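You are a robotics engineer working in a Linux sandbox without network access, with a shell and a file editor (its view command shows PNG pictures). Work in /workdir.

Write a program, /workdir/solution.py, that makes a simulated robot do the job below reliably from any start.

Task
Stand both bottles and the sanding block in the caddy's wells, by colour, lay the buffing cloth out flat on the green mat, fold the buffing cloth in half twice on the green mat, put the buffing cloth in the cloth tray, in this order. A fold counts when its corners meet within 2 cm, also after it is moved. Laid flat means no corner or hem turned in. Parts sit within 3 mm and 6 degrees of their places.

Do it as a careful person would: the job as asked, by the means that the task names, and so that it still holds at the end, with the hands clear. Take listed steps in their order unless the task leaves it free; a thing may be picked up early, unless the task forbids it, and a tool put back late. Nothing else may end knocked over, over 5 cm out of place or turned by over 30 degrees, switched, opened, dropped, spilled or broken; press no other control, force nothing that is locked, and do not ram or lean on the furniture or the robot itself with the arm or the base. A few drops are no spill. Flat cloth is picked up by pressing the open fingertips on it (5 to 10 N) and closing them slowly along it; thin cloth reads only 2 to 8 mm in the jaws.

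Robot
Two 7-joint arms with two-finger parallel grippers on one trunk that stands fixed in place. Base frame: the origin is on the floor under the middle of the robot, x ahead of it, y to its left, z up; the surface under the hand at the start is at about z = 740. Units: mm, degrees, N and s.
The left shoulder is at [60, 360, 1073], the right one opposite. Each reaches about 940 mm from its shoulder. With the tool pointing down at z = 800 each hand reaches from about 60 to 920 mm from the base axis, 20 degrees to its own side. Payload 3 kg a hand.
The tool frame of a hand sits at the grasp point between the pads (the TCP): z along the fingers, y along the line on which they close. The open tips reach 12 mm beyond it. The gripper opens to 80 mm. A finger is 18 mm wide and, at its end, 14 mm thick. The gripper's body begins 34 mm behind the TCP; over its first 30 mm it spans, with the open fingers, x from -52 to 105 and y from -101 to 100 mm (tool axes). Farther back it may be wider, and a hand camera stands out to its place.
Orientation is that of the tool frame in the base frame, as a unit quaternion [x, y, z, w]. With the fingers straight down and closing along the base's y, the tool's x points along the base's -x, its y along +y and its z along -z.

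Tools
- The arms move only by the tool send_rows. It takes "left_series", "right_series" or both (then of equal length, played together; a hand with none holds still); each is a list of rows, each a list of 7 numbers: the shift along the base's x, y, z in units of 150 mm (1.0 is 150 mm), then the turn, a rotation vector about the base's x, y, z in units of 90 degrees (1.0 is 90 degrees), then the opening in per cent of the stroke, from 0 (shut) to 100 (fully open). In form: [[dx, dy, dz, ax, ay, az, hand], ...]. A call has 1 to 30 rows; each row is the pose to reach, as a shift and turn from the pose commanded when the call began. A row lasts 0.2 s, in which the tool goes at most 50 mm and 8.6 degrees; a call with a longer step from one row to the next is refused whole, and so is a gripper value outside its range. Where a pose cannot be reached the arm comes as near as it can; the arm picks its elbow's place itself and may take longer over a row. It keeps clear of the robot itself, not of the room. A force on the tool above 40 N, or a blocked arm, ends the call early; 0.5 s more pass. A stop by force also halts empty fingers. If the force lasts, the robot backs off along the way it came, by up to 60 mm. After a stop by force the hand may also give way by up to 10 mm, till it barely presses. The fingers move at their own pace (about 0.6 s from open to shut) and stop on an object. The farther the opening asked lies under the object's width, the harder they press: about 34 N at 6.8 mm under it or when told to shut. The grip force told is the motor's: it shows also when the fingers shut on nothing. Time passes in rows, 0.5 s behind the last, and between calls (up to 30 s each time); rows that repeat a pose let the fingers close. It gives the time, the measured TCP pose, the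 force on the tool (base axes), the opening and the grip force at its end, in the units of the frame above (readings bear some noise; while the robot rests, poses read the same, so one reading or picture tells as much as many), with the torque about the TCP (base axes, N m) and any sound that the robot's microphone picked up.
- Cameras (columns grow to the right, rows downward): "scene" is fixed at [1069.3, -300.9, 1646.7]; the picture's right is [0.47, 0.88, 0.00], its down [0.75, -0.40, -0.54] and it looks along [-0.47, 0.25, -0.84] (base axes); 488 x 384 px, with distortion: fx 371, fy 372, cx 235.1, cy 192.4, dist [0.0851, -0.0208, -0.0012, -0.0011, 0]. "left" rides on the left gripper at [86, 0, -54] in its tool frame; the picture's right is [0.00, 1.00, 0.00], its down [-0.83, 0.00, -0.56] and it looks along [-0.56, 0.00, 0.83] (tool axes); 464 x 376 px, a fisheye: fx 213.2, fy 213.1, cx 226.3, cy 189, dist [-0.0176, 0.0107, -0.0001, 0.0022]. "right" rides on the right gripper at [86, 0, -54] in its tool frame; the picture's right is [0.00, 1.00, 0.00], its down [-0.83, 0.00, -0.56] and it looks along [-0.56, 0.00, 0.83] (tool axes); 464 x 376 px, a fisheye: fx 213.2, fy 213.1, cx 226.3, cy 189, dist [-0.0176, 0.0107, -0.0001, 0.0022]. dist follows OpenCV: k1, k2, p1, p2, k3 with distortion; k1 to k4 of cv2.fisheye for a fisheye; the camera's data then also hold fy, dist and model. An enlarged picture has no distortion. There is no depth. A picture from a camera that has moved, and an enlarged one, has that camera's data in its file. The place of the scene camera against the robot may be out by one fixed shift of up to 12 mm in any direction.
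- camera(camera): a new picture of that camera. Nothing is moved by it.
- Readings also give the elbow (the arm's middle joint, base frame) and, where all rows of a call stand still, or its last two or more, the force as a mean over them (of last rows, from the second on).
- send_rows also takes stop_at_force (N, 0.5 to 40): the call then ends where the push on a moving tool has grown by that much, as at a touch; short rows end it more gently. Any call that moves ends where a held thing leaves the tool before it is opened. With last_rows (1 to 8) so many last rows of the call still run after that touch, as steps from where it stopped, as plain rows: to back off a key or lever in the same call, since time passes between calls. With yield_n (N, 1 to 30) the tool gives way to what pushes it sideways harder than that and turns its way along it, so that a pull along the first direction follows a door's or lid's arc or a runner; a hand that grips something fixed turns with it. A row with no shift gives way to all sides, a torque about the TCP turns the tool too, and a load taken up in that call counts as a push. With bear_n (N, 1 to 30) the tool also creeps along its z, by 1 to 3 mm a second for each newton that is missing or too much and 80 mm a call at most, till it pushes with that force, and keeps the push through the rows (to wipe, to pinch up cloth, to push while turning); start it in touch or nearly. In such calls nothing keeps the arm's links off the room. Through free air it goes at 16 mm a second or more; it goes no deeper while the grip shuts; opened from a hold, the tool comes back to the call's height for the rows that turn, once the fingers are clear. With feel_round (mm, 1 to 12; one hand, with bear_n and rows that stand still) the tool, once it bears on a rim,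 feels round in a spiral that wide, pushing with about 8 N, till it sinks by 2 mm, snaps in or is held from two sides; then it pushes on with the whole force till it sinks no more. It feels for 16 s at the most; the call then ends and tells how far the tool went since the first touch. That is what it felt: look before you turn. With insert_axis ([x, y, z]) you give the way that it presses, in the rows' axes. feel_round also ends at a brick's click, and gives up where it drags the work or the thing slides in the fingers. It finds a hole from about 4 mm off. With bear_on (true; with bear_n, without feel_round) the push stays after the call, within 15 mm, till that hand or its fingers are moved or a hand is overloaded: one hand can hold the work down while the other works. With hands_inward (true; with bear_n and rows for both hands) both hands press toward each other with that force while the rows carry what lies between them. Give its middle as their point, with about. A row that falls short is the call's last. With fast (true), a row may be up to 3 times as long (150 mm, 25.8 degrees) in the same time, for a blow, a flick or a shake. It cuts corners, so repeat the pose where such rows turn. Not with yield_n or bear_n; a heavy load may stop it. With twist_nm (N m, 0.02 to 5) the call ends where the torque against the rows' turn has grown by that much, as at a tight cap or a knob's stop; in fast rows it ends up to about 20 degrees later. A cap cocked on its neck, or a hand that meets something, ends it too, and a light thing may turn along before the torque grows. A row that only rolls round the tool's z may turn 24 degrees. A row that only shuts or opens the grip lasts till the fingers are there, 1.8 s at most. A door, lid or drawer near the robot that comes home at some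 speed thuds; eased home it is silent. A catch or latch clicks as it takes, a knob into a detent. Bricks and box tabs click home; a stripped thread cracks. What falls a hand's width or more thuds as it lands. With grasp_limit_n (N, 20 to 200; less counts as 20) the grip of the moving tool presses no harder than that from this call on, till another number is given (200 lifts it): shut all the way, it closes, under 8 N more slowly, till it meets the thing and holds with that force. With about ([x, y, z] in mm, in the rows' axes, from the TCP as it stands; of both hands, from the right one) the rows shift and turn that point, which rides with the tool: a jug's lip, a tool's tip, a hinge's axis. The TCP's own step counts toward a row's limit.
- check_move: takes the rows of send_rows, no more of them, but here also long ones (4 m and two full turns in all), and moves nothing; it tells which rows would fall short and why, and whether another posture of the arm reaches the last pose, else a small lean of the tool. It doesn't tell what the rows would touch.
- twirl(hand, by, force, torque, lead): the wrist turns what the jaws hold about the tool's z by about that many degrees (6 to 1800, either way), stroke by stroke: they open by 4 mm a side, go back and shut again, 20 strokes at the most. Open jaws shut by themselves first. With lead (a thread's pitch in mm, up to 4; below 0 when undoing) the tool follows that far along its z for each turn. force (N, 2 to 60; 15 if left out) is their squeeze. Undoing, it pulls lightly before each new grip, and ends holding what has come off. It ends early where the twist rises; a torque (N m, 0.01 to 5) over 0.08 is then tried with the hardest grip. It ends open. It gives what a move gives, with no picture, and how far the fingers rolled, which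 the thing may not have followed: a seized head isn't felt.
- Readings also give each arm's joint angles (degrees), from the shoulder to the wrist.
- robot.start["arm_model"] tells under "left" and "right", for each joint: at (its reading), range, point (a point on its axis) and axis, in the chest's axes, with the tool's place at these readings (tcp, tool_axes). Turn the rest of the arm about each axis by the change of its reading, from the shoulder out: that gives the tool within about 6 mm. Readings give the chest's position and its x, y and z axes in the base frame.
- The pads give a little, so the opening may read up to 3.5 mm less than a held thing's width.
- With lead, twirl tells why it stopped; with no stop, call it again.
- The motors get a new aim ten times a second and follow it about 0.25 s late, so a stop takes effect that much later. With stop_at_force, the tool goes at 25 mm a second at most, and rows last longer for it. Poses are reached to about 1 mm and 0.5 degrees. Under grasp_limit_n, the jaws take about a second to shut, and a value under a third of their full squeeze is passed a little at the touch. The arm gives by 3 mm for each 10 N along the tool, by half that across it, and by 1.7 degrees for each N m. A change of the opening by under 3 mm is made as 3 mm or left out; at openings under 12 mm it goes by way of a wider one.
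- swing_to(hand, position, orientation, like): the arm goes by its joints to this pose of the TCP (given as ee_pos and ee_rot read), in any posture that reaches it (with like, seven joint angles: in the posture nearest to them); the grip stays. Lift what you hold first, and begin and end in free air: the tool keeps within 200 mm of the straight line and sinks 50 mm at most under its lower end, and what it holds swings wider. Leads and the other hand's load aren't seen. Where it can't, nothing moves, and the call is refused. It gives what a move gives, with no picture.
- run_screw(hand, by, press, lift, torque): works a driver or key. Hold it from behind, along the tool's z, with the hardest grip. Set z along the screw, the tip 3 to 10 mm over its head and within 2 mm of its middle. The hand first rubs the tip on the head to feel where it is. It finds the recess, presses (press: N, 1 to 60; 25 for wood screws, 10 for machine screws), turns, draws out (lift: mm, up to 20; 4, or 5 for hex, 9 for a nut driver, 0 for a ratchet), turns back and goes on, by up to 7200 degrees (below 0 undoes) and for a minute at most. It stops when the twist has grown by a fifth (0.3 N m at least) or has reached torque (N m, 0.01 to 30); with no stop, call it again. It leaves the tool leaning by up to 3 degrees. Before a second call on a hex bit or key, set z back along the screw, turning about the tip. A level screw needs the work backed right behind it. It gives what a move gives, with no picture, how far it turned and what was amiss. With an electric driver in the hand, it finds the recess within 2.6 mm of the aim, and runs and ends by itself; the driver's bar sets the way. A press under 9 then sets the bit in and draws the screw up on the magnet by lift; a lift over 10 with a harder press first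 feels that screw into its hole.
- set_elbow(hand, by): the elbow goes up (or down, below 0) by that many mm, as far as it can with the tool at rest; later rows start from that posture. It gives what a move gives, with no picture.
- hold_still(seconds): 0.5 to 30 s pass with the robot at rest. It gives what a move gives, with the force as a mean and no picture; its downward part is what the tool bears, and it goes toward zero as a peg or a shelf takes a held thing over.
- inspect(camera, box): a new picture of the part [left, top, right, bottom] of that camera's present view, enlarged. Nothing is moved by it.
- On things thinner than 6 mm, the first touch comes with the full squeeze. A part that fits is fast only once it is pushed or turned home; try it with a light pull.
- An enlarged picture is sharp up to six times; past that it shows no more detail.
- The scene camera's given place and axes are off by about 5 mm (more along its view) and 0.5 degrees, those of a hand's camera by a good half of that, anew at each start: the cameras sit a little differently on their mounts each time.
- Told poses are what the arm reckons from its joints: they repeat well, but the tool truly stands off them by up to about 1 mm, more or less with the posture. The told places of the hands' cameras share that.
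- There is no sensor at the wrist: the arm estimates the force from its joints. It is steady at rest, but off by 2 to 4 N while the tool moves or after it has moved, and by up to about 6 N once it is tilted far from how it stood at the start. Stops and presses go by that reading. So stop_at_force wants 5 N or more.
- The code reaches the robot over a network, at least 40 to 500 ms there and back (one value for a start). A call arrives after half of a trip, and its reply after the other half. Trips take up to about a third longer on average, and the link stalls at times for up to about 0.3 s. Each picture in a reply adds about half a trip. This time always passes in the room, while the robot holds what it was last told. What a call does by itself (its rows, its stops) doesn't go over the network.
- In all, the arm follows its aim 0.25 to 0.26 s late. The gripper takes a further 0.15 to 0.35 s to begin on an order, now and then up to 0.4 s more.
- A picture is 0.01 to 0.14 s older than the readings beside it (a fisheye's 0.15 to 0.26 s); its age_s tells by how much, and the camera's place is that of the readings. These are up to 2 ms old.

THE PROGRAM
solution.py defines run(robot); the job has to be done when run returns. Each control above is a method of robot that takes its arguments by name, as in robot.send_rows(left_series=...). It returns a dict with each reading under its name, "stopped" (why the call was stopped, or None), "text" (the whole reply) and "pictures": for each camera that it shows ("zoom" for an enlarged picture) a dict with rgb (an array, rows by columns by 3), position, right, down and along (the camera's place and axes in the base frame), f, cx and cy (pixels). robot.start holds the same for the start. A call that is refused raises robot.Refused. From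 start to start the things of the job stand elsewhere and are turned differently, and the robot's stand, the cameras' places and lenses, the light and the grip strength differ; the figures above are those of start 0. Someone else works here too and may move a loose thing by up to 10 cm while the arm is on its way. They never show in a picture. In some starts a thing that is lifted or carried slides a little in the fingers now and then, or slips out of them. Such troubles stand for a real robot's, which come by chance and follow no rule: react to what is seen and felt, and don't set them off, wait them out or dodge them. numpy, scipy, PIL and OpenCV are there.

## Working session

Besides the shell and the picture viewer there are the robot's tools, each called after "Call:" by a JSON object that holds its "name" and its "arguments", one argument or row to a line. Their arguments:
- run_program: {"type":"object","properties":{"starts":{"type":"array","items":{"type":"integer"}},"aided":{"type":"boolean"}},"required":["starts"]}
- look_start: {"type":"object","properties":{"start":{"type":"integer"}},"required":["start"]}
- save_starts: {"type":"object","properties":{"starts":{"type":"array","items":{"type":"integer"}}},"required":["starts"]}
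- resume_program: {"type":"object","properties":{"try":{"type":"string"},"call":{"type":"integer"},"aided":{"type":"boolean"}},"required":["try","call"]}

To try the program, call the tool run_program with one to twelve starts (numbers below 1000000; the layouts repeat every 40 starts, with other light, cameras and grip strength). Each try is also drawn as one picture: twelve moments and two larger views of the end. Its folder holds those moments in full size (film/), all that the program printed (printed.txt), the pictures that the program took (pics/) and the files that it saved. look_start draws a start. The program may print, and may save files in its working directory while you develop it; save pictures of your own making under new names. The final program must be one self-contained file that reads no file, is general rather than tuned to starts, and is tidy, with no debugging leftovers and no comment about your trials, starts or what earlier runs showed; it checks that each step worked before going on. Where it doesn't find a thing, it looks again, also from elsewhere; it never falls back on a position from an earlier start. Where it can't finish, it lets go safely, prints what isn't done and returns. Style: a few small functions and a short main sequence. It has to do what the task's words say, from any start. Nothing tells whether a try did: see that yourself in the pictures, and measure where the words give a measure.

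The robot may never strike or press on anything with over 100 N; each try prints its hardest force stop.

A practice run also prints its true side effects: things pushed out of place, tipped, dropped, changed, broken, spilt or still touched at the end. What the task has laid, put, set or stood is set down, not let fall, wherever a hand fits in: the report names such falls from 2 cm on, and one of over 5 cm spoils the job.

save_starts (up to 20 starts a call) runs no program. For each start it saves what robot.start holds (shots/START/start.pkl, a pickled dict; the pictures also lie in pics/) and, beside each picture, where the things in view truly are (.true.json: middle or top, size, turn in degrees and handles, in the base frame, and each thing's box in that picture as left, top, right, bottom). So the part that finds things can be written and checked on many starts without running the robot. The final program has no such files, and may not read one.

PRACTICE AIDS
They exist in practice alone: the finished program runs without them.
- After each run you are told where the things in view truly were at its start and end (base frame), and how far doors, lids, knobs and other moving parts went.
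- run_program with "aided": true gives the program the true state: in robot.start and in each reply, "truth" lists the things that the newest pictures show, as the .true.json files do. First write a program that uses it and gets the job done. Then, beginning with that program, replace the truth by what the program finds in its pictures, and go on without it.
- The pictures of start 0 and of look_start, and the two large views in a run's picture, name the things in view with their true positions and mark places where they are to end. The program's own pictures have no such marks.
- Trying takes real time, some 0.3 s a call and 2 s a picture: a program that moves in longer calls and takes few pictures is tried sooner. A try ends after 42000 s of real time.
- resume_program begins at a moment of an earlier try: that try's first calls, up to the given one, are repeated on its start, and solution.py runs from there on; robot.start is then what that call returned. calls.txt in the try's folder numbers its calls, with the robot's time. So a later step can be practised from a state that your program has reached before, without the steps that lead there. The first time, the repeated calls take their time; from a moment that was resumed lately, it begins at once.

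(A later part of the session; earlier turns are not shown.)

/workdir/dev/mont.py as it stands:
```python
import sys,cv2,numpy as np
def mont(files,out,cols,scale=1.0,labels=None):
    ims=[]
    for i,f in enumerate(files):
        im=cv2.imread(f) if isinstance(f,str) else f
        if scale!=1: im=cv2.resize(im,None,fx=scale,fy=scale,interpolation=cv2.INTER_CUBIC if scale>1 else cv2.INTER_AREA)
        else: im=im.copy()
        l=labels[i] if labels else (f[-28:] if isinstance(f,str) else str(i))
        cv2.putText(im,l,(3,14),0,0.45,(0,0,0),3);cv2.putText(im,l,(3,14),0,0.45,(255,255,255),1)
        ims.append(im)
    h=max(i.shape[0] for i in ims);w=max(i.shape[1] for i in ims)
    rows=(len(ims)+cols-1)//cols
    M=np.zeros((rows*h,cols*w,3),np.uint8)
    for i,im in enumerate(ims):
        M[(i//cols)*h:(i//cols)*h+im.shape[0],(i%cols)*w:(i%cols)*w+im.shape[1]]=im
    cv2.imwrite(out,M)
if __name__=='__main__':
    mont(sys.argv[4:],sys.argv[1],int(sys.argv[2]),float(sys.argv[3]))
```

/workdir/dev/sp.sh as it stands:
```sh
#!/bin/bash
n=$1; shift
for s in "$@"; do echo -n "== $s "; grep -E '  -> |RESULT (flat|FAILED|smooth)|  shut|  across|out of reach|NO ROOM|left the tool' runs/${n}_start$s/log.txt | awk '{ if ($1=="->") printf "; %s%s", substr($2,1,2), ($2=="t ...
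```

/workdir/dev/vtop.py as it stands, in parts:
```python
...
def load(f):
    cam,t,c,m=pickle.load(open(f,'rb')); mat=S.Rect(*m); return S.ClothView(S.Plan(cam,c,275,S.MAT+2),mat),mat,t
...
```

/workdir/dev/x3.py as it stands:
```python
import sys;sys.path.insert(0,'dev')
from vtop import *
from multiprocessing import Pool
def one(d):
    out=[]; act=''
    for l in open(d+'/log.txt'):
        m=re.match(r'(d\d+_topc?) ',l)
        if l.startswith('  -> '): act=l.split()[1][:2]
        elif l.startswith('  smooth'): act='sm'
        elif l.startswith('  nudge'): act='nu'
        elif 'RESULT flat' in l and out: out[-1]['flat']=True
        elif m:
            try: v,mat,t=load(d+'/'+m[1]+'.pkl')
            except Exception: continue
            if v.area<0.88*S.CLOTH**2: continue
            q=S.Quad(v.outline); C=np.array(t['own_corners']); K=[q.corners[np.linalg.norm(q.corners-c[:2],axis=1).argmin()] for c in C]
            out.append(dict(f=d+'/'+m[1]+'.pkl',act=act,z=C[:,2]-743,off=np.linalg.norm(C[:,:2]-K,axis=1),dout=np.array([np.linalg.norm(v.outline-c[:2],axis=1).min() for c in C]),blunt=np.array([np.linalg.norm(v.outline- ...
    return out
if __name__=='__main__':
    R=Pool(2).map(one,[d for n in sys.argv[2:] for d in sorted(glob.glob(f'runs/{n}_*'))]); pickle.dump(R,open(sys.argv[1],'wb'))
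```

Call:
{"name": "run_program", "arguments": {
  "starts": [6,8,41,43,44,45,49,50,54,55,56,59],
  "aided": true
}}

```text
start 6: the program ran to its end; ended at 580 s after 232 calls; force stops 0; side effects: none; picture: runs/185_start6/film.png
truly, at the start (base frame, mm): polish bottle middle [523.0, 111.0, 790.0], turned 143.0 degrees; sealant bottle middle [874.0, 12.0, 786.0], turned 113.0 degrees; sanding block middle [604.0, 213.0, 763.0], turned -174.0 degrees; buffing cloth middle [796.0, -281.0, 759.0], its own corners [[747.0, -244.0, 743.0], [695.0, -300.0, 768.0], [840.0, -295.0, 743.0], [838.0, -186.0, 743.0]], 27% lying open; green mat top [748.0, -235.0, 742.0], turned -104.0 degrees; cloth tray top [692.0, -598.0, 744.0], turned -119.0 degrees; polishing caddy middle [744.0, 44.0, 754.0], turned -14.0 degrees; red test lead middle [787.0, 311.0, 742.0]; red plug middle [897.0, 259.0, 746.0], turned -104.0 degrees
truly, at the end (base frame, mm): polish bottle middle [523.0, 111.0, 790.0], turned 143.0 degrees; sealant bottle middle [874.0, 12.0, 786.0], turned 113.0 degrees; sanding block middle [604.0, 213.0, 763.0], turned -174.0 degrees; buffing cloth middle [746.0, -231.0, 744.0], its own corners [[561.0, -129.0, 741.0], [649.0, -406.0, 753.0], [929.0, -333.0, 745.0], [843.0, -51.0, 743.0]], 99% lying open; green mat top [748.0, -235.0, 742.0], turned -104.0 degrees; cloth tray top [692.0, -598.0, 744.0], turned -119.0 degrees

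start 8: the program ran to its end; ended at 807 s after 323 calls; force stops 0; side effects: none; picture: runs/185_start8/film.png
truly, at the start (base frame, mm): polish bottle middle [382.0, 305.0, 790.0], turned 10.0 degrees; sealant bottle middle [747.0, 486.0, 786.0], turned 31.0 degrees; sanding block middle [571.0, 453.0, 763.0], turned -23.0 degrees; buffing cloth middle [795.0, 211.0, 761.0], its own corners [[737.0, 230.0, 743.0], [708.0, 159.0, 754.0], [852.0, 227.0, 746.0], [837.0, 322.0, 754.0]], 24% lying open; green mat top [728.0, 127.0, 742.0], turned -80.0 degrees; cloth tray top [667.0, -244.0, 744.0], turned -74.0 degrees; polishing caddy middle [614.0, 381.0, 754.0], turned 10.0 degrees; red test lead middle [548.0, 644.0, 742.0]; red plug middle [670.0, 639.0, 746.0], turned -80.0 degrees
truly, at the end (base frame, mm): polish bottle middle [382.0, 305.0, 790.0], turned 10.0 degrees; sealant bottle middle [747.0, 486.0, 786.0], turned 31.0 degrees; sanding block middle [571.0, 453.0, 763.0], turned -23.0 degrees; buffing cloth middle [696.0, 77.0, 744.0], its own corners [[809.0, 245.0, 754.0], [529.0, 191.0, 751.0], [577.0, -94.0, 748.0], [861.0, -36.0, 752.0]], 97% lying open; green mat top [728.0, 127.0, 742.0], turned -80.0 degrees; cloth tray top [667.0, -244.0, 744.0], turned -74.0 degrees

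start 41: the program ran to its end; ended at 599 s after 272 calls; force stops 0; side effects: none; picture: runs/185_start41/film.png
truly, at the start (base frame, mm): polish bottle middle [469.0, 362.0, 790.0], turned 165.0 degrees; sealant bottle middle [713.0, 391.0, 786.0], turned 54.0 degrees; sanding block middle [623.0, 385.0, 763.0], turned 14.0 degrees; buffing cloth middle [671.0, 63.0, 763.0], its own corners [[608.0, 92.0, 746.0], [598.0, 2.0, 760.0], [725.0, 95.0, 743.0], [688.0, 166.0, 743.0]], 23% lying open; green mat top [676.0, 39.0, 742.0], turned -90.0 degrees; cloth tray top [654.0, -304.0, 744.0], turned -100.0 degrees; polishing caddy middle [609.0, 310.0, 754.0], turned 0.0 degrees; red test lead middle [590.0, 580.0, 742.0]; red plug middle [709.0, 554.0, 746.0], turned -90.0 degrees; red plug middle [709.0, 604.0, 746.0], turned -90.0 degrees; cloth tray middle [654.0, -304.0, 752.0], turned -100.0 degrees; right lamp cluster middle [807.0, 623.0, 804.0], turned -90.0 degrees; blue test lead middle [591.0, 680.0, 742.0]; blue plug middle [709.0, 654.0, 746.0], turned -90.0 degrees; blue plug middle [710.0, 704.0, 746.0], turned -90.0 degrees
truly, at the end (base frame, mm): polish bottle middle [469.0, 362.0, 790.0], turned 165.0 degrees; sealant bottle middle [713.0, 391.0, 786.0], turned 54.0 degrees; sanding block middle [623.0, 385.0, 763.0], turned 14.0 degrees; buffing cloth middle [672.0, 43.0, 743.0], its own corners [[522.0, 188.0, 743.0], [816.0, 180.0, 752.0], [822.0, -97.0, 743.0], [527.0, -110.0, 743.0]], 99% lying open; green mat top [676.0, 39.0, 742.0], turned -90.0 degrees; cloth tray top [654.0, -304.0, 744.0], turned -100.0 degrees

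start 43: the program ran to its end; ended at 599 s after 278 calls; force stops 0; side effects: none; picture: runs/185_start43/film.png
truly, at the start (base frame, mm): polish bottle middle [803.0, -377.0, 790.0], turned 156.0 degrees; sealant bottle middle [525.0, -371.0, 786.0], turned -92.0 degrees; sanding block middle [627.0, -382.0, 763.0], turned -106.0 degrees; buffing cloth middle [662.0, -13.0, 762.0], its own corners [[716.0, -37.0, 743.0], [752.0, 25.0, 758.0], [599.0, -42.0, 743.0], [603.0, -103.0, 747.0]], 23% lying open; green mat top [650.0, -18.0, 742.0], turned 93.0 degrees; cloth tray top [747.0, 351.0, 744.0], turned 92.0 degrees; wiring chart middle [407.0, -824.0, 930.0], turned 93.0 degrees; right lamp cluster middle [559.0, -609.0, 804.0], turned 93.0 degrees; breakout box middle [562.0, -815.0, 786.0], turned 93.0 degrees; cloth tray middle [747.0, 351.0, 752.0], turned 92.0 degrees; blue plug middle [662.0, -683.0, 746.0], turned 93.0 degrees; blue plug middle [659.0, -634.0, 746.0], turned 93.0 degrees; red plug middle [656.0, -584.0, 746.0], turned 93.0 degrees
truly, at the end (base frame, mm): polish bottle middle [803.0, -377.0, 790.0], turned 156.0 degrees; sealant bottle middle [525.0, -371.0, 786.0], turned -92.0 degrees; sanding block middle [627.0, -382.0, 763.0], turned -106.0 degrees; buffing cloth middle [656.0, -27.0, 743.0], its own corners [[522.0, -181.0, 743.0], [814.0, -162.0, 743.0], [788.0, 125.0, 743.0], [501.0, 112.0, 743.0]], 98% lying open; green mat top [650.0, -18.0, 742.0], turned 93.0 degrees; cloth tray top [747.0, 351.0, 744.0], turned 92.0 degrees

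start 44: the program ran to its end; ended at 722 s after 289 calls; force stops 1, the hardest at 54 N; side effects: none; picture: runs/185_start44/film.png
truly, at the start (base frame, mm): polish bottle middle [500.0, 271.0, 790.0], turned -180.0 degrees; sealant bottle middle [717.0, 332.0, 786.0], turned 171.0 degrees; sanding block middle [834.0, 325.0, 763.0], turned 152.0 degrees; buffing cloth middle [665.0, 28.0, 765.0], its own corners [[630.0, 94.0, 743.0], [582.0, 19.0, 763.0], [744.0, 19.0, 743.0], [751.0, 83.0, 754.0]], 23% lying open; green mat top [695.0, -17.0, 742.0], turned -94.0 degrees; cloth tray top [596.0, -376.0, 744.0], turned -103.0 degrees; blue test lead middle [651.0, 629.0, 742.0]; cloth tray middle [596.0, -376.0, 752.0], turned -103.0 degrees; red test lead middle [644.0, 529.0, 742.0]
truly, at the end (base frame, mm): polish bottle middle [500.0, 271.0, 790.0], turned -180.0 degrees; sealant bottle middle [717.0, 332.0, 786.0], turned 171.0 degrees; sanding block middle [834.0, 325.0, 763.0], turned 152.0 degrees; buffing cloth middle [649.0, -51.0, 744.0], its own corners [[833.0, 43.0, 743.0], [558.0, 125.0, 751.0], [490.0, -153.0, 741.0], [740.0, -235.0, 744.0]], 96% lying open; green mat top [695.0, -17.0, 742.0], turned -94.0 degrees; cloth tray top [596.0, -376.0, 744.0], turned -103.0 degrees

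start 45: the program ran to its end; ended at 606 s after 296 calls; force stops 0; side effects: none; picture: runs/185_start45/film.png
truly, at the start (base frame, mm): polish bottle middle [763.0, -383.0, 790.0], turned -50.0 degrees; sealant bottle middle [537.0, -292.0, 786.0], turned -34.0 degrees; sanding block middle [659.0, -336.0, 763.0], turned -30.0 degrees; buffing cloth middle [646.0, 117.0, 762.0], its own corners [[696.0, 48.0, 743.0], [738.0, 115.0, 757.0], [568.0, 120.0, 743.0], [608.0, 59.0, 754.0]], 24% lying open; green mat top [686.0, 50.0, 742.0], turned 86.0 degrees; cloth tray top [773.0, 383.0, 744.0], turned 80.0 degrees; left lamp cluster middle [488.0, -933.0, 804.0], turned 86.0 degrees; wiring chart middle [339.0, -717.0, 930.0], turned 86.0 degrees; breakout box middle [494.0, -728.0, 786.0], turned 86.0 degrees; green plug middle [606.0, -661.0, 746.0], turned 86.0 degrees; blue plug middle [610.0, -611.0, 746.0], turned 86.0 degrees; right lamp cluster middle [518.0, -525.0, 804.0], turned 86.0 degrees; cloth tray middle [773.0, 383.0, 752.0], turned 80.0 degrees; blue plug middle [613.0, -562.0, 746.0], turned 86.0 degrees; blue test lead middle [730.0, -595.0, 742.0]; red plug middle [617.0, -512.0, 746.0], turned 86.0 degrees
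truly, at the end (base frame, mm): polish bottle middle [763.0, -383.0, 790.0], turned -50.0 degrees; sealant bottle middle [537.0, -292.0, 786.0], turned -34.0 degrees; sanding block middle [659.0, -336.0, 763.0], turned -30.0 degrees; buffing cloth middle [683.0, 56.0, 744.0], its own corners [[545.0, 213.0, 743.0], [526.0, -77.0, 750.0], [818.0, -100.0, 743.0], [839.0, 185.0, 744.0]], 98% lying open; green mat top [686.0, 50.0, 742.0], turned 86.0 degrees; cloth tray top [773.0, 383.0, 744.0], turned 80.0 degrees; right lamp cluster middle [518.0, -525.0, 804.0], turned 86.0 degrees; wiring chart middle [339.0, -717.0, 930.0], turned 86.0 degrees

start 49: the program ran to its end; ended at 579 s after 251 calls; force stops 3, the hardest at 66 N; side effects: none; picture: runs/185_start49/film.png
truly, at the start (base frame, mm): polish bottle middle [442.0, 392.0, 790.0], turned 20.0 degrees; sealant bottle middle [741.0, 475.0, 786.0], turned -79.0 degrees; sanding block middle [531.0, 467.0, 763.0], turned 99.0 degrees; buffing cloth middle [697.0, 166.0, 764.0], its own corners [[642.0, 178.0, 743.0], [634.0, 95.0, 753.0], [737.0, 210.0, 743.0], [690.0, 286.0, 751.0]], 21% lying open; green mat top [695.0, 104.0, 742.0], turned -82.0 degrees; cloth tray top [690.0, -249.0, 744.0], turned -79.0 degrees; polishing caddy middle [587.0, 362.0, 754.0], turned 8.0 degrees; red test lead middle [529.0, 626.0, 742.0]; red plug middle [650.0, 618.0, 746.0], turned -82.0 degrees
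truly, at the end (base frame, mm): polish bottle middle [442.0, 392.0, 790.0], turned 20.0 degrees; sealant bottle middle [741.0, 475.0, 786.0], turned -79.0 degrees; sanding block middle [531.0, 467.0, 763.0], turned 99.0 degrees; buffing cloth middle [687.0, 96.0, 744.0], its own corners [[555.0, -57.0, 747.0], [843.0, -42.0, 743.0], [825.0, 252.0, 743.0], [529.0, 230.0, 749.0]], 98% lying open; green mat top [695.0, 104.0, 742.0], turned -82.0 degrees; cloth tray top [690.0, -249.0, 744.0], turned -79.0 degrees

start 50: the program ran to its end; ended at 826 s after 328 calls; force stops 1, the hardest at 79 N; side effects: none; picture: runs/185_start50/film.png
truly, at the start (base frame, mm): polish bottle middle [723.0, -358.0, 790.0], turned -23.0 degrees; sealant bottle middle [512.0, -224.0, 786.0], turned -68.0 degrees; sanding block middle [518.0, -330.0, 763.0], turned 68.0 degrees; buffing cloth middle [532.0, 72.0, 763.0], its own corners [[583.0, 62.0, 743.0], [606.0, 138.0, 762.0], [506.0, 39.0, 754.0], [528.0, -27.0, 746.0]], 21% lying open; green mat top [627.0, 96.0, 742.0], turned 87.0 degrees; cloth tray top [695.0, 418.0, 744.0], turned 85.0 degrees; right lamp cluster middle [466.0, -481.0, 804.0], turned 87.0 degrees; red plug middle [568.0, -417.0, 746.0], turned 87.0 degrees; polishing caddy middle [680.0, -178.0, 754.0], turned 177.0 degrees; red plug middle [565.0, -467.0, 746.0], turned 87.0 degrees; cloth tray middle [695.0, 418.0, 752.0], turned 85.0 degrees; red test lead middle [685.0, -449.0, 742.0]; blue plug middle [562.0, -517.0, 746.0], turned 87.0 degrees; blue plug middle [559.0, -566.0, 746.0], turned 87.0 degrees
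truly, at the end (base frame, mm): polish bottle middle [723.0, -358.0, 790.0], turned -23.0 degrees; sealant bottle middle [512.0, -224.0, 786.0], turned -68.0 degrees; sanding block middle [518.0, -330.0, 763.0], turned 68.0 degrees; buffing cloth middle [618.0, 97.0, 744.0], its own corners [[784.0, 227.0, 743.0], [490.0, 252.0, 743.0], [456.0, -34.0, 743.0], [741.0, -59.0, 743.0]], 98% lying open; green mat top [627.0, 96.0, 742.0], turned 87.0 degrees; cloth tray top [695.0, 418.0, 744.0], turned 85.0 degrees; right lamp cluster middle [466.0, -481.0, 804.0], turned 87.0 degrees; wiring chart middle [290.0, -675.0, 930.0], turned 87.0 degrees

start 54: the program ran to its end; ended at 708 s after 285 calls; force stops 0; side effects: none; picture: runs/185_start54/film.png
truly, at the start (base frame, mm): polish bottle middle [871.0, -199.0, 790.0], turned -47.0 degrees; sealant bottle middle [648.0, -206.0, 786.0], turned 137.0 degrees; sanding block middle [717.0, -303.0, 763.0], turned -109.0 degrees; buffing cloth middle [632.0, 199.0, 761.0], its own corners [[674.0, 166.0, 743.0], [711.0, 243.0, 762.0], [582.0, 173.0, 743.0], [610.0, 106.0, 743.0]], 22% lying open; green mat top [709.0, 166.0, 742.0], turned 81.0 degrees; cloth tray top [820.0, 501.0, 744.0], turned 94.0 degrees; wiring chart middle [305.0, -572.0, 930.0], turned 81.0 degrees; breakout box middle [458.0, -595.0, 786.0], turned 81.0 degrees; left lamp cluster middle [437.0, -799.0, 804.0], turned 81.0 degrees; right lamp cluster middle [498.0, -394.0, 804.0], turned 81.0 degrees; green plug middle [575.0, -537.0, 746.0], turned 81.0 degrees; blue plug middle [583.0, -487.0, 746.0], turned 81.0 degrees; blue plug middle [590.0, -438.0, 746.0], turned 81.0 degrees; red plug middle [598.0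, -388.0, 746.0], turned 81.0 degrees
truly, at the end (base frame, mm): polish bottle middle [871.0, -199.0, 790.0], turned -47.0 degrees; sealant bottle middle [648.0, -206.0, 786.0], turned 137.0 degrees; sanding block middle [717.0, -303.0, 763.0], turned -109.0 degrees; buffing cloth middle [723.0, 170.0, 744.0], its own corners [[885.0, 298.0, 745.0], [592.0, 325.0, 743.0], [564.0, 42.0, 751.0], [846.0, 19.0, 753.0]], 98% lying open; green mat top [709.0, 166.0, 742.0], turned 81.0 degrees; cloth tray top [820.0, 501.0, 744.0], turned 94.0 degrees; wiring chart middle [305.0, -572.0, 930.0], turned 81.0 degrees; right lamp cluster middle [498.0, -394.0, 804.0], turned 81.0 degrees; breakout box middle [458.0, -595.0, 786.0], turned 81.0 degrees

start 55: the program ran to its end; ended at 633 s after 256 calls; force stops 1, the hardest at 59 N; side effects: none; picture: runs/185_start55/film.png
truly, at the start (base frame, mm): polish bottle middle [963.0, -306.0, 790.0], turned 12.0 degrees; sealant bottle middle [618.0, -353.0, 786.0], turned -155.0 degrees; sanding block middle [696.0, -257.0, 763.0], turned -53.0 degrees; buffing cloth middle [751.0, 13.0, 763.0], its own corners [[817.0, -12.0, 743.0], [830.0, 69.0, 770.0], [699.0, -29.0, 749.0], [746.0, -82.0, 745.0]], 22% lying open; green mat top [724.0, 32.0, 742.0], turned 98.0 degrees; cloth tray top [680.0, 388.0, 744.0], turned 114.0 degrees; right lamp cluster middle [679.0, -565.0, 804.0], turned 98.0 degrees; cloth tray middle [680.0, 388.0, 752.0], turned 114.0 degrees; red plug middle [767.0, -482.0, 746.0], turned 98.0 degrees; red plug middle [774.0, -531.0, 746.0], turned 98.0 degrees; polishing caddy middle [830.0, -226.0, 754.0], turned -172.0 degrees; blue plug middle [781.0, -581.0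, 746.0], turned 98.0 degrees
truly, at the end (base frame, mm): polish bottle middle [963.0, -306.0, 790.0], turned 12.0 degrees; sealant bottle middle [618.0, -353.0, 786.0], turned -155.0 degrees; sanding block middle [696.0, -257.0, 763.0], turned -53.0 degrees; buffing cloth middle [732.0, 28.0, 743.0], its own corners [[858.0, 191.0, 743.0], [564.0, 153.0, 743.0], [609.0, -134.0, 743.0], [898.0, -99.0, 744.0]], 98% lying open; green mat top [724.0, 32.0, 742.0], turned 98.0 degrees; cloth tray top [680.0, 388.0, 744.0], turned 114.0 degrees

start 56: the program ran to its end; ended at 594 s after 219 calls; force stops 0; side effects: none; picture: runs/185_start56/film.png
truly, at the start (base frame, mm): polish bottle middle [577.0, 441.0, 790.0], turned 43.0 degrees; sealant bottle middle [776.0, 553.0, 786.0], turned -138.0 degrees; sanding block middle [706.0, 540.0, 763.0], turned -161.0 degrees; buffing cloth middle [726.0, 51.0, 761.0], its own corners [[687.0, 90.0, 743.0], [637.0, 21.0, 757.0], [748.0, 90.0, 748.0], [761.0, 142.0, 745.0]], 20% lying open; green mat top [739.0, 107.0, 742.0], turned -79.0 degrees; cloth tray top [715.0, -262.0, 744.0], turned -65.0 degrees; cloth tray middle [715.0, -262.0, 752.0], turned -65.0 degrees; blue test lead middle [530.0, 719.0, 742.0]; red test lead middle [549.0, 621.0, 742.0]
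truly, at the end (base frame, mm): polish bottle middle [577.0, 441.0, 790.0], turned 43.0 degrees; sealant bottle middle [776.0, 553.0, 786.0], turned -138.0 degrees; sanding block middle [706.0, 540.0, 763.0], turned -161.0 degrees; buffing cloth middle [722.0, 76.0, 744.0], its own corners [[610.0, -98.0, 745.0], [553.0, 186.0, 746.0], [837.0, 250.0, 745.0], [892.0, -36.0, 743.0]], 98% lying open; green mat top [739.0, 107.0, 742.0], turned -79.0 degrees; cloth tray top [715.0, -262.0, 744.0], turned -65.0 degrees

start 59: the program ran to its end; ended at 787 s after 292 calls; force stops 4, the hardest at 69 N; side effects: none; picture: runs/185_start59/film.png
truly, at the start (base frame, mm): polish bottle middle [782.0, -337.0, 790.0], turned -44.0 degrees; sealant bottle middle [570.0, -417.0, 786.0], turned 25.0 degrees; sanding block middle [668.0, -325.0, 763.0], turned -177.0 degrees; buffing cloth middle [602.0, 72.0, 761.0], its own corners [[646.0, 25.0, 743.0], [697.0, 83.0, 753.0], [543.0, 54.0, 743.0], [544.0, -17.0, 744.0]], 23% lying open; green mat top [613.0, 19.0, 742.0], turned 89.0 degrees; cloth tray top [669.0, 390.0, 744.0], turned 82.0 degrees; right lamp cluster middle [476.0, -564.0, 804.0], turned 89.0 degrees; polishing caddy middle [678.0, -252.0, 754.0], turned 179.0 degrees; red plug middle [575.0, -496.0, 746.0], turned 89.0 degrees; cloth tray middle [669.0, 390.0, 752.0], turned 82.0 degrees; red plug middle [574.0, -546.0, 746.0], turned 89.0 degrees; red test lead middle [693.0, -523.0, 742.0]; blue plug middle [573.0, -596.0, 746.0], turned 89.0 degrees; blue plug middle [572.0, -646.0, 746.0], turned 89.0 degrees
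truly, at the end (base frame, mm): polish bottle middle [782.0, -337.0, 790.0], turned -44.0 degrees; sealant bottle middle [570.0, -417.0, 786.0], turned 25.0 degrees; sanding block middle [668.0, -325.0, 763.0], turned -177.0 degrees; buffing cloth middle [605.0, 24.0, 745.0], its own corners [[460.0, -125.0, 747.0], [463.0, 158.0, 745.0], [754.0, 173.0, 744.0], [746.0, -123.0, 744.0]], 96% lying open; green mat top [613.0, 19.0, 742.0], turned 89.0 degrees; cloth tray top [669.0, 390.0, 744.0], turned 82.0 degrees; right lamp cluster middle [476.0, -564.0, 804.0], turned 89.0 degrees
```

```bash
cd /workdir; dev/sp.sh 185 6 8 41 43 44 45 49 50 54 55 56 59
```

```text
== 6 ; ti.; ti.; sl185w193; SQ94w188[856/84][912/9][902/88][982/98][976/97]<flat>[001/99]<flat>[001/99]<flat>[001/99]<flat>[000/99]<flat>[001/99]<flat>[000/99]<flat>[000/99]<flat>[001/99]<flat>[001/99]<flat>[001/99]<flat>[000/99]<flat>[001/99]<flat>[001/99]<flat>[001/99]<flat>[001/99]<flat>[000/99]<flat>[002/99]<flat>[002/99]<flat>[001/99]<flat>[000/99]<flat>[001/99]<flat>[001/99]<flat>[001/99]<flat>[000/99]<flat>[001/99]<flat>[001/99]<flat>[001/99]<flat>[000/99]<flat>[001/99]<flat>[001/99]<flat>[001/99]<flat>[001/99]<flat>[000/99]<flat>[000/99]<flat>[001/99]<flat>
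== 8 ; ti.; sl316w77; SQ33w193[972/96][980/96][975/96][976/97][949/94]; SQ137w207[972/96][969/96]<flat>[001/99][000/99]<flat>[002/99][997/99][998/99]; ti.; ti.; sl316w142; sl127w208; SQ53w203[968/95][969/96]<flat>
== 41 ; ti.; sl240w81; SQ64w202[976/97][977/95]<flat>[982/96][988/97]<flat>[003/0][002/99]<flat>[003/99][001/99]<flat>[004/98][011/98]<flat>[003/98][001/98]<flat>[004/98][003/98]<flat>[003/98][007/99]<flat>[004/99]<flat>[005/99]<flat>[005/99]<flat>[005/99]<flat>[005/99]<flat>[003/99]<flat>[005/99]<flat>[004/99]<flat>[005/99]<flat>[004/99]<flat>[005/99]<flat>[005/99]<flat>[004/99]<flat>[004/99]<flat>[005/99]<flat>[005/99]<flat>[005/99]<flat>[005/99]<flat>[005/99]<flat>[005/99]<flat>[002/99]<flat>[004/99]<flat>[006/99]<flat>[004/99]<flat>[003/99]<flat>[003/99]<flat>[005/99]<flat>[004/99]<flat>[006/99]<flat>[005/99]<flat>[006/99]<flat>[005/99]<flat>
== 43 ; ti.; ti.; sl229w102; SQ55w199[985/98]L[974/96]<flat>[992/97][994/98]<flat>[999/98]<flat>[998/98][002/98]<flat>[997/98]<flat>[995/98]<flat>[998/98]<flat>[998/98]<flat>[998/98]<flat>[997/98]<flat>[997/98]<flat>[997/98]<flat>[997/98]<flat>[997/98]<flat>[998/98]<flat>[997/98]<flat>[997/98]<flat>[998/98]<flat>[997/98]<flat>[997/98]<flat>[997/98]<flat>[997/98]<flat>[998/98]<flat>[998/98]<flat>[998/98]<flat>[997/98]<flat>[997/98]<flat>[997/98]<flat>[998/98]<flat>[998/98]<flat>[997/98]<flat>[997/98]<flat>[998/98]<flat>[997/98]<flat>[998/98]<flat>[997/98]<flat>[998/98]<flat>[998/98]<flat>[997/98]<flat>[997/98]<flat>[997/98]<flat>[998/98]<flat>[997/98]<flat>[999/98]<flat>[998/98]<flat>[997/98]<flat>[998/98]<flat>[999/98]<flat>[997/98]<flat>[997/98]<flat>[997/98]<flat>[997/98]<flat>[998/98]<flat>[998/98]<flat>[997/98]<flat>[998/98]<flat>[998/98]<flat>[997/98]<flat>[998/98]<flat>[998/98]<flat>[998/98]<flat>[997/98]<flat>[998/98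]<flat>[997/98]<flat>[997/98]<flat>[997/98]<flat>
== 44 ; ti.; sl307w138; SQ141w206[928/91][920/9][915/89]<flat>[966/95]<flat>[979/97]<flat>[987/97][972/95]<flat>[973/96]<flat>[975/96]<flat>[970/95]<flat>[988/97]<flat>[981/96]<flat>[977/96][974/96]<flat>
== 45 ; ti.; sl299w93; SQ71w195[979/97][981/97]<flat>[980/97][983/95]<flat>[992/98][986/97][985/97]<flat>[002/98]<flat>[001/98]<flat>[001/98]<flat>[001/98]<flat>[002/98]<flat>[002/98]<flat>[001/98]<flat>[001/98]<flat>[002/98]<flat>[002/98]<flat>[001/98]<flat>[002/98]<flat>[002/98]<flat>[002/98]<flat>[002/98]<flat>[002/98]<flat>[003/98]<flat>[003/98]<flat>[001/98]<flat>[003/98]<flat>[001/98]<flat>[001/98]<flat>[001/98]<flat>[002/98]<flat>[002/98]<flat>[003/98]<flat>[001/98]<flat>[003/98]<flat>[004/98]<flat>[002/98]<flat>[002/98]<flat>[002/98]<flat>[003/98]<flat>[002/98]<flat>[003/98]<flat>[003/98]<flat>[002/98]<flat>[002/98]<flat>[001/98]<flat>[001/98]<flat>[002/98]<flat>[003/98]<flat>[002/98]<flat>[002/98]<flat>[001/98]<flat>[002/98]<flat>[002/98]<flat>[002/98]<flat>[002/98]<flat>[002/98]<flat>[003/98]<flat>[002/98]<flat>[002/98]<flat>[001/98]<flat>[001/98]<flat>[003/98]<flat>[001/98]<flat>[002/98]<flat>[000/98]<flat>[002/98]<flat>[003/98]<flat>[003/98]<flat>[003/98]<flat>[003/98]<flat>[001/98]<flat>[001/98]<flat>[002/98]<flat>[001/98]<flat>[002/98]<flat>
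== 49 ; ti.; ti.; sl231w76; SQ196w203L; ti.; sl227w137L; SQ93w207[976/97][972/95][967/95]<flat>[985/97][964/95]<flat>[009/99][001/98]<flat>[004/98]<flat>[005/98]<flat>[004/98]<flat>[004/98]<flat>[004/98]<flat>[003/98]<flat>[004/98]<flat>
== 50 ; ti.; ti.; ti.; ti.; ti.; ti.; ti.; ti.; ti.; sl301w197; SQ165w204[963/95][955/94][951/94][953/93][954/94]; SQ50w207L(2.2 9.9)[976/95]L[947/93][948/93]<flat>
== 54 ; ti.; ti.; sl222w98L(11.0 2.3); SQ88w193[939/92][946/93][964/95]<flat>[995/99][989/99]<flat>[992/99][992/99]<flat>[992/99][989/99]<flat>[988/99][981/98]<flat>[981/98][978/98]<flat>[998/0][998/0]<flat>[998/0][999/0]<flat>[999/0][998/99]<flat>[997/99][997/99]<flat>[997/99][997/99]<flat>[996/99][995/99]<flat>[995/99][993/98]<flat>
== 55 ; ti.L; ti.; sl268w93(10.4 2.9); SQ144w190[972/96][982/97][985/97]<flat>[001/98][002/98]<flat>[996/98][984/97]<flat>[001/98][000/96]<flat>[995/96]<flat>[993/96]<flat>[995/96]<flat>[995/96]<flat>[994/96]<flat>[994/96]<flat>[994/96]<flat>[995/96]<flat>[993/96]<flat>[995/96]<flat>[995/96]<flat>[996/96]<flat>[995/96]<flat>[995/96]<flat>[995/96]<flat>[994/96]<flat>[994/96]<flat>[994/96]<flat>[995/96]<flat>[994/96]<flat>[993/96]<flat>[994/96]<flat>[993/96]<flat>[993/96]<flat>[993/96]<flat>[995/96]<flat>[994/96]<flat>[995/96]<flat>[994/96]<flat>[995/96]<flat>[995/96]<flat>[993/96]<flat>[993/96]<flat>[992/96]<flat>[005/98]<flat>
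== 56 ; ti.L; ti.L; ti.; ti.; sl350w81; SQ162w201[974/94][987/96][986/96][005/97][007/0]; SQ189w214[000/98][005/98]<flat>[004/98]<flat>[004/98]<flat>[003/98]<flat>[004/98]<flat>[003/98]<flat>[004/98]<flat>[003/98]<flat>[002/98]<flat>[003/98]<flat>[003/98]<flat>[004/98]<flat>[005/98]<flat>[003/98]<flat>[004/98]<flat>[003/98]<flat>[004/98]<flat>[005/98]<flat>[003/98]<flat>
== 59 ; ti.; sl309w143; ti.; ti.; ti.; ti.L; ti.L; ti.; sl324w81; ti.; ti.; sl332w79; ti.; sl358w82; SQ113w197[975/96][973/95][972/95]<flat>
```

```bash
cd /workdir && for d in runs/185_*; do echo -n "${d#*start} "; grep -m1 'RESULT flat' $d/log.txt; done; grep -h 'STOP' runs/185_start{50,49,59,55,44}/log.txt | grep -v 'has grown\|left the tool' | cut -c1-150 | head -12; rm -f dev/m1.png; python3 dev/vtop.py 185_start50:0:10 185_start59:0:14
```

```text
41 RESULT flat [290. 296.] 5 13 0.96 763.0 call 96 real 398
43 RESULT flat [293. 295.] 6 7 0.97 756.0 call 122 real 504
44 RESULT flat [290. 291.] 8 6 0.95 758.0 call 135 real 574
45 RESULT flat [292. 293.] 6 10 0.97 755.0 call 92 real 383
49 RESULT flat [288. 298.] 6 8 0.97 758.0 call 170 real 735
50 RESULT flat [293. 295.] 7 9 0.98 756.0 call 328 real 1409
54 RESULT flat [292. 296.] 6 6 0.99 760.0 call 129 real 535
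55 RESULT flat [295. 295.] 4 7 0.98 753.0 call 126 real 551
56 RESULT flat [295. 297.] 6 5 0.98 752.0 call 183 real 832
59 RESULT flat [293. 295.] 7 6 0.96 755.0 call 292 real 1374
6 RESULT flat [295. 296.] 5 6 0.99 753.0 call 162 real 681
8 RESULT flat [295. 296.] 9 7 0.99 754.0 call 181 real 680
  STOP call 23 stopped in row 12 (left hand): the force on the tool changed by as much as was asked; the commanded pose now lies on the row's line, as
  STOP call 107 stopped in row 11 (left hand): the force on the tool changed by as much as was asked; the commanded pose now lies on the row's line, a
  STOP call 151 stopped in row 6 (left hand): the force on the tool changed by as much as was asked; the commanded pose now lies on the row's line, as
  STOP call 177 stopped in row 9 (left hand): the force on the tool changed by as much as was asked; the commanded pose now lies on the row's line, as
  STOP call 184 stopped in row 10 (left hand): the force on the tool changed by as much as was asked; the commanded pose now lies on the row's line, a
  STOP call 215 stopped in row 9 (left hand): the force on the tool changed by as much as was asked; the commanded pose now lies on the row's line, as
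  STOP call 222 stopped in row 9 (left hand): the force on the tool changed by as much as was asked; the commanded pose now lies on the row's line, as
  STOP call 227 stopped in row 10 (left hand): the force on the tool changed by as much as was asked; the commanded pose now lies on the row's line, a
  STOP call 291 stopped in row 5 (left hand): the force on the tool passed its limit at 79 N (the readings are from after the stop); the commanded pos
  STOP call 297 stopped in row 9 (left hand): the force on the tool changed by as much as was asked; the commanded pose now lies on the row's line, as
  STOP call 302 stopped in row 9 (left hand): the force on the tool changed by as much as was asked; the commanded pose now lies on the row's line, as
  STOP call 308 stopped in row 10 (right hand): the force on the tool changed by as much as was asked; the commanded pose now lies on the row's line, 
```

View /workdir/dev/m1.png

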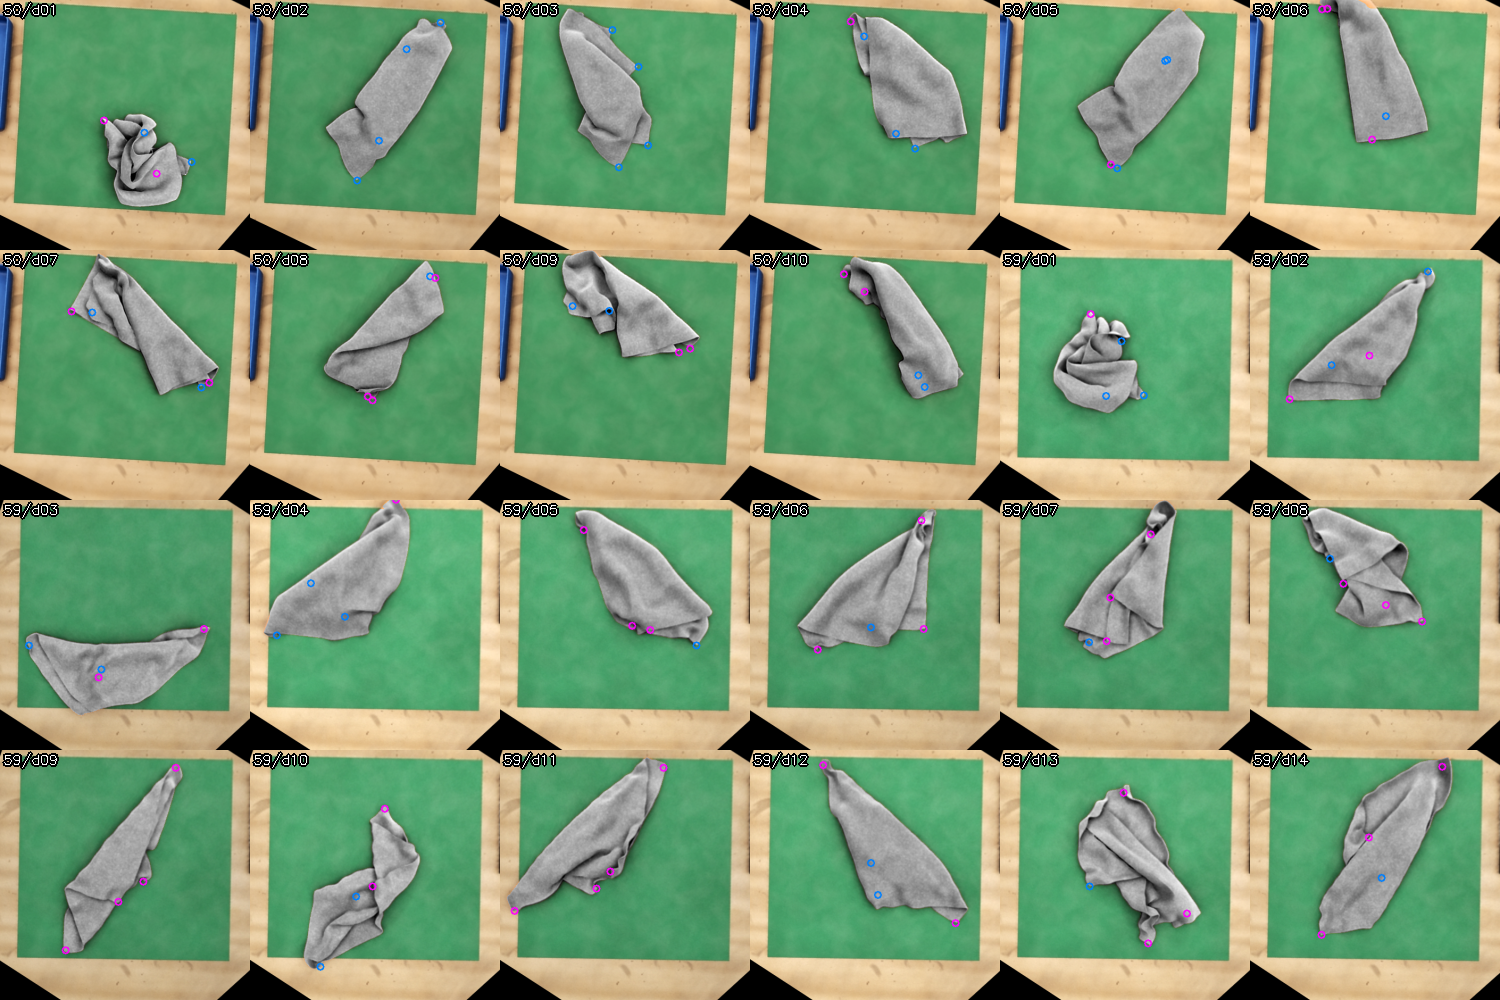

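```bash
cd /workdir && for d in runs/1{70,72,76,79,85}_start*; do awk -v d=${d#runs/} '/^  (smooth|nudge|untuck|depth old|pressed|shut|level|corners)|^  -> |RESULT (fold2|shut|up|spine)/{p3=p2;p2=p1;p1=$1($1=="->"||$1=="RESULT"?$2:"")} /passed its limit/{match($0,/at [0-9]+ N/); f=substr($0,RSTART+3,RLENGTH-5); match($0,/row [0-9]+/); if (f+0>=52) print f,d,$3,substr($0,RSTART,RLENGTH),p3,p2,p1}' $d/log.txt; done | sort -rn | head -40; grep -n -B8 -A3 'STOP call 291' runs/185_start50/log.txt | cut -c1-200
```

```text
79 185_start50 291 row 5 pressed untuck nudge
72 179_start50 508 row 12 level level level
69 185_start59 275 row 5 pressed untuck nudge
66 185_start49 141 row 5 pressed untuck nudge
64 172_start8 1015 row 3 smooth smooth smooth
62 172_start8 1034 row 3 smooth smooth smooth
61 179_start50 200 row 9 smooth pressed smooth
59 185_start55 109 row 6 pressed untuck nudge
59 179_start49 138 row 2 ->turn pressed depth
59 172_start8 [42.1,  RESULTfold2 smooth smooth
59 172_start8 993  RESULTfold2 smooth smooth
59 172_start8 1025 row 4 smooth smooth smooth
56 172_start8 [-65.5, row 2 smooth smooth smooth
56 172_start8 1035 row 3 smooth smooth smooth
56 172_start8 1013 row 2 smooth smooth smooth
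56 172_start10 191 row 9 level level level
55 172_start2 256 row 7 pressed level level
54 185_start44 96 row 7 nudge untuck nudge
54 179_start80 236 row 12 level level level
54 179_start47 412 row 10 pressed smooth pressed
54 179_start42 268 row 6 level level level
54 170_start19 272 row 3 pressed level level
53 179_start50 196 row 1 pressed smooth pressed
53 172_start9 520 row 12 RESULTup RESULTfold2 smooth
53 170_start18 176 row 11 pressed level level
53 170_start10 232 row 7 pressed level level
149-  pressed [(2.2, 6.7, 0.25)]
150-  smooth left [756.  57.] 0
151-  pressed [(1.9, 7.6, 0.31)]
152-d19_topc t 736.2 call 287 [77.8, 78.2] [[788, 223, 743], [503, 241, 743], [467, -35, 743], [740, -53, 743]] 0.93
153-  quad [[463, -40], [754, -51], [776, 231], [502, 258]] [283. 292.] 14.6 14.0
154-RESULT smooth 4 curl 0.35 area 0.947 15 14 0.93 758.0 d19 @ 287
155-  untuck 15
156-  nudge [ 22. -27.] 2.4 2.3 1.8
157:  STOP call 291 stopped in row 5 (left hand): the force on the tool passed its limit at 79 N (the readings are from after the stop); the commanded pose is now the measured one
158-d20_topc t 749.2 call 294 [79.8, 78.2] [[788, 223, 743], [501, 247, 743], [467, -35, 743], [740, -53, 743]] 0.93
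159-  quad [[462, -40], [754, -51], [776, 231], [504, 258]] [283. 292.] 9.2 13.9
160-RESULT smooth 4 curl 0.34 area 0.948 9 14 0.93 758.0 d20 @ 294
```

```bash
cd /workdir && for d in runs/185_start*; do awk -v d=${d#runs/185_start} '/^  untuck/{u=u" b"$2; on=1; next} on&&/^  nudge/{u=u"(z"$(NF-2)")"} on&&/passed its limit/{match($0,/at [0-9]+ N/); u=u"!"substr($0,RSTART+3,RLENGTH-5)} on&&/^  quad/{print d,u,"->",$(NF-1); u=""; on=0}' $d/log.txt; done | tr '\n' ';'; python3 dev/x3.py /tmp/Y2.pkl 185 >/dev/null; python3 - <<'EOF'
import pickle,numpy as np
R=pickle.load(open('/tmp/Y2.pkl','rb'))
def st(d,k): return ('U' if d['z'][k]<1.5 else 'O') if d['dout'][k]>4.5 and d['off'][k]>11 else 'u' if d['z'][k]>=4 else '.'
for r in R:
    s=''; 
    for d in r:
        s+=' '+d['act']+':'+''.join(st(d,k) for k in range(4))
        if d['flat']: break
    print(r[0]['f'][14:16],s)
EOF
```

```text
44  b10(z1.8) b9(z2.3)!54 -> 11.2;45  b9(z2.2) -> 9.1;49  b9(z2.3)!66 -> 9.9;50  b22(z3.6) -> 20.1;50  b9(z2.4) b24(z3.5) -> 25.4;50  b15(z2.4)!79 -> 9.2;54  b9(z1.9) -> 12.6;55  b9(z2.2)!59 -> 7.8;56  b10 -> 19.7;56  b9 b21(z3.7) -> 23.4;59  b10(z2.3)!69 -> 8.3;6  b14(z2.6) b10(z1.9) -> 21.6;6  b15(z3.0) -> 11.3;8  b14(z2.2) -> 11.3;8  b10(z2.0) -> 8.8;8  b9(z2.3) -> 10.9;8  b11(z1.9) -> 12.0;41  SQ:.u.. sm:.O.. nu:.O..
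43  SQ:.... sm:..u. nu:....
44  SQ:.u.u sm:.O.u nu:.u.u nu:.u..
45  SQ:.uuU sm:.uu.
49  SQ:...u sm:...u nu:...u nu:...u
50  SQ:uO.U sm:uO.U nu:uO.U nu:uO.U nu:uO.. nu:.O.. SQ:.U.. sm:.... nu:.... nu:....
54  SQ:..uu sm:..uu nu:..uu nu:..uO
55  SQ:.u.. sm:.... nu:.... nu:....
56  SQ:.... sm:..u. sm:..u. nu:..uU nu:..u. nu:.... SQ:uu.. sm:....
59  SQ:uuu. sm:u.u. nu:u.u. nu:u...
6/  sl:.... sm:...u nu:...u nu:.... nu:.... nu:.u..
8/  SQ:..uU sm:..uU nu:..uU nu:..uU sm:..u. nu:..u. SQ:..u. sm:..u. nu:..u.
```

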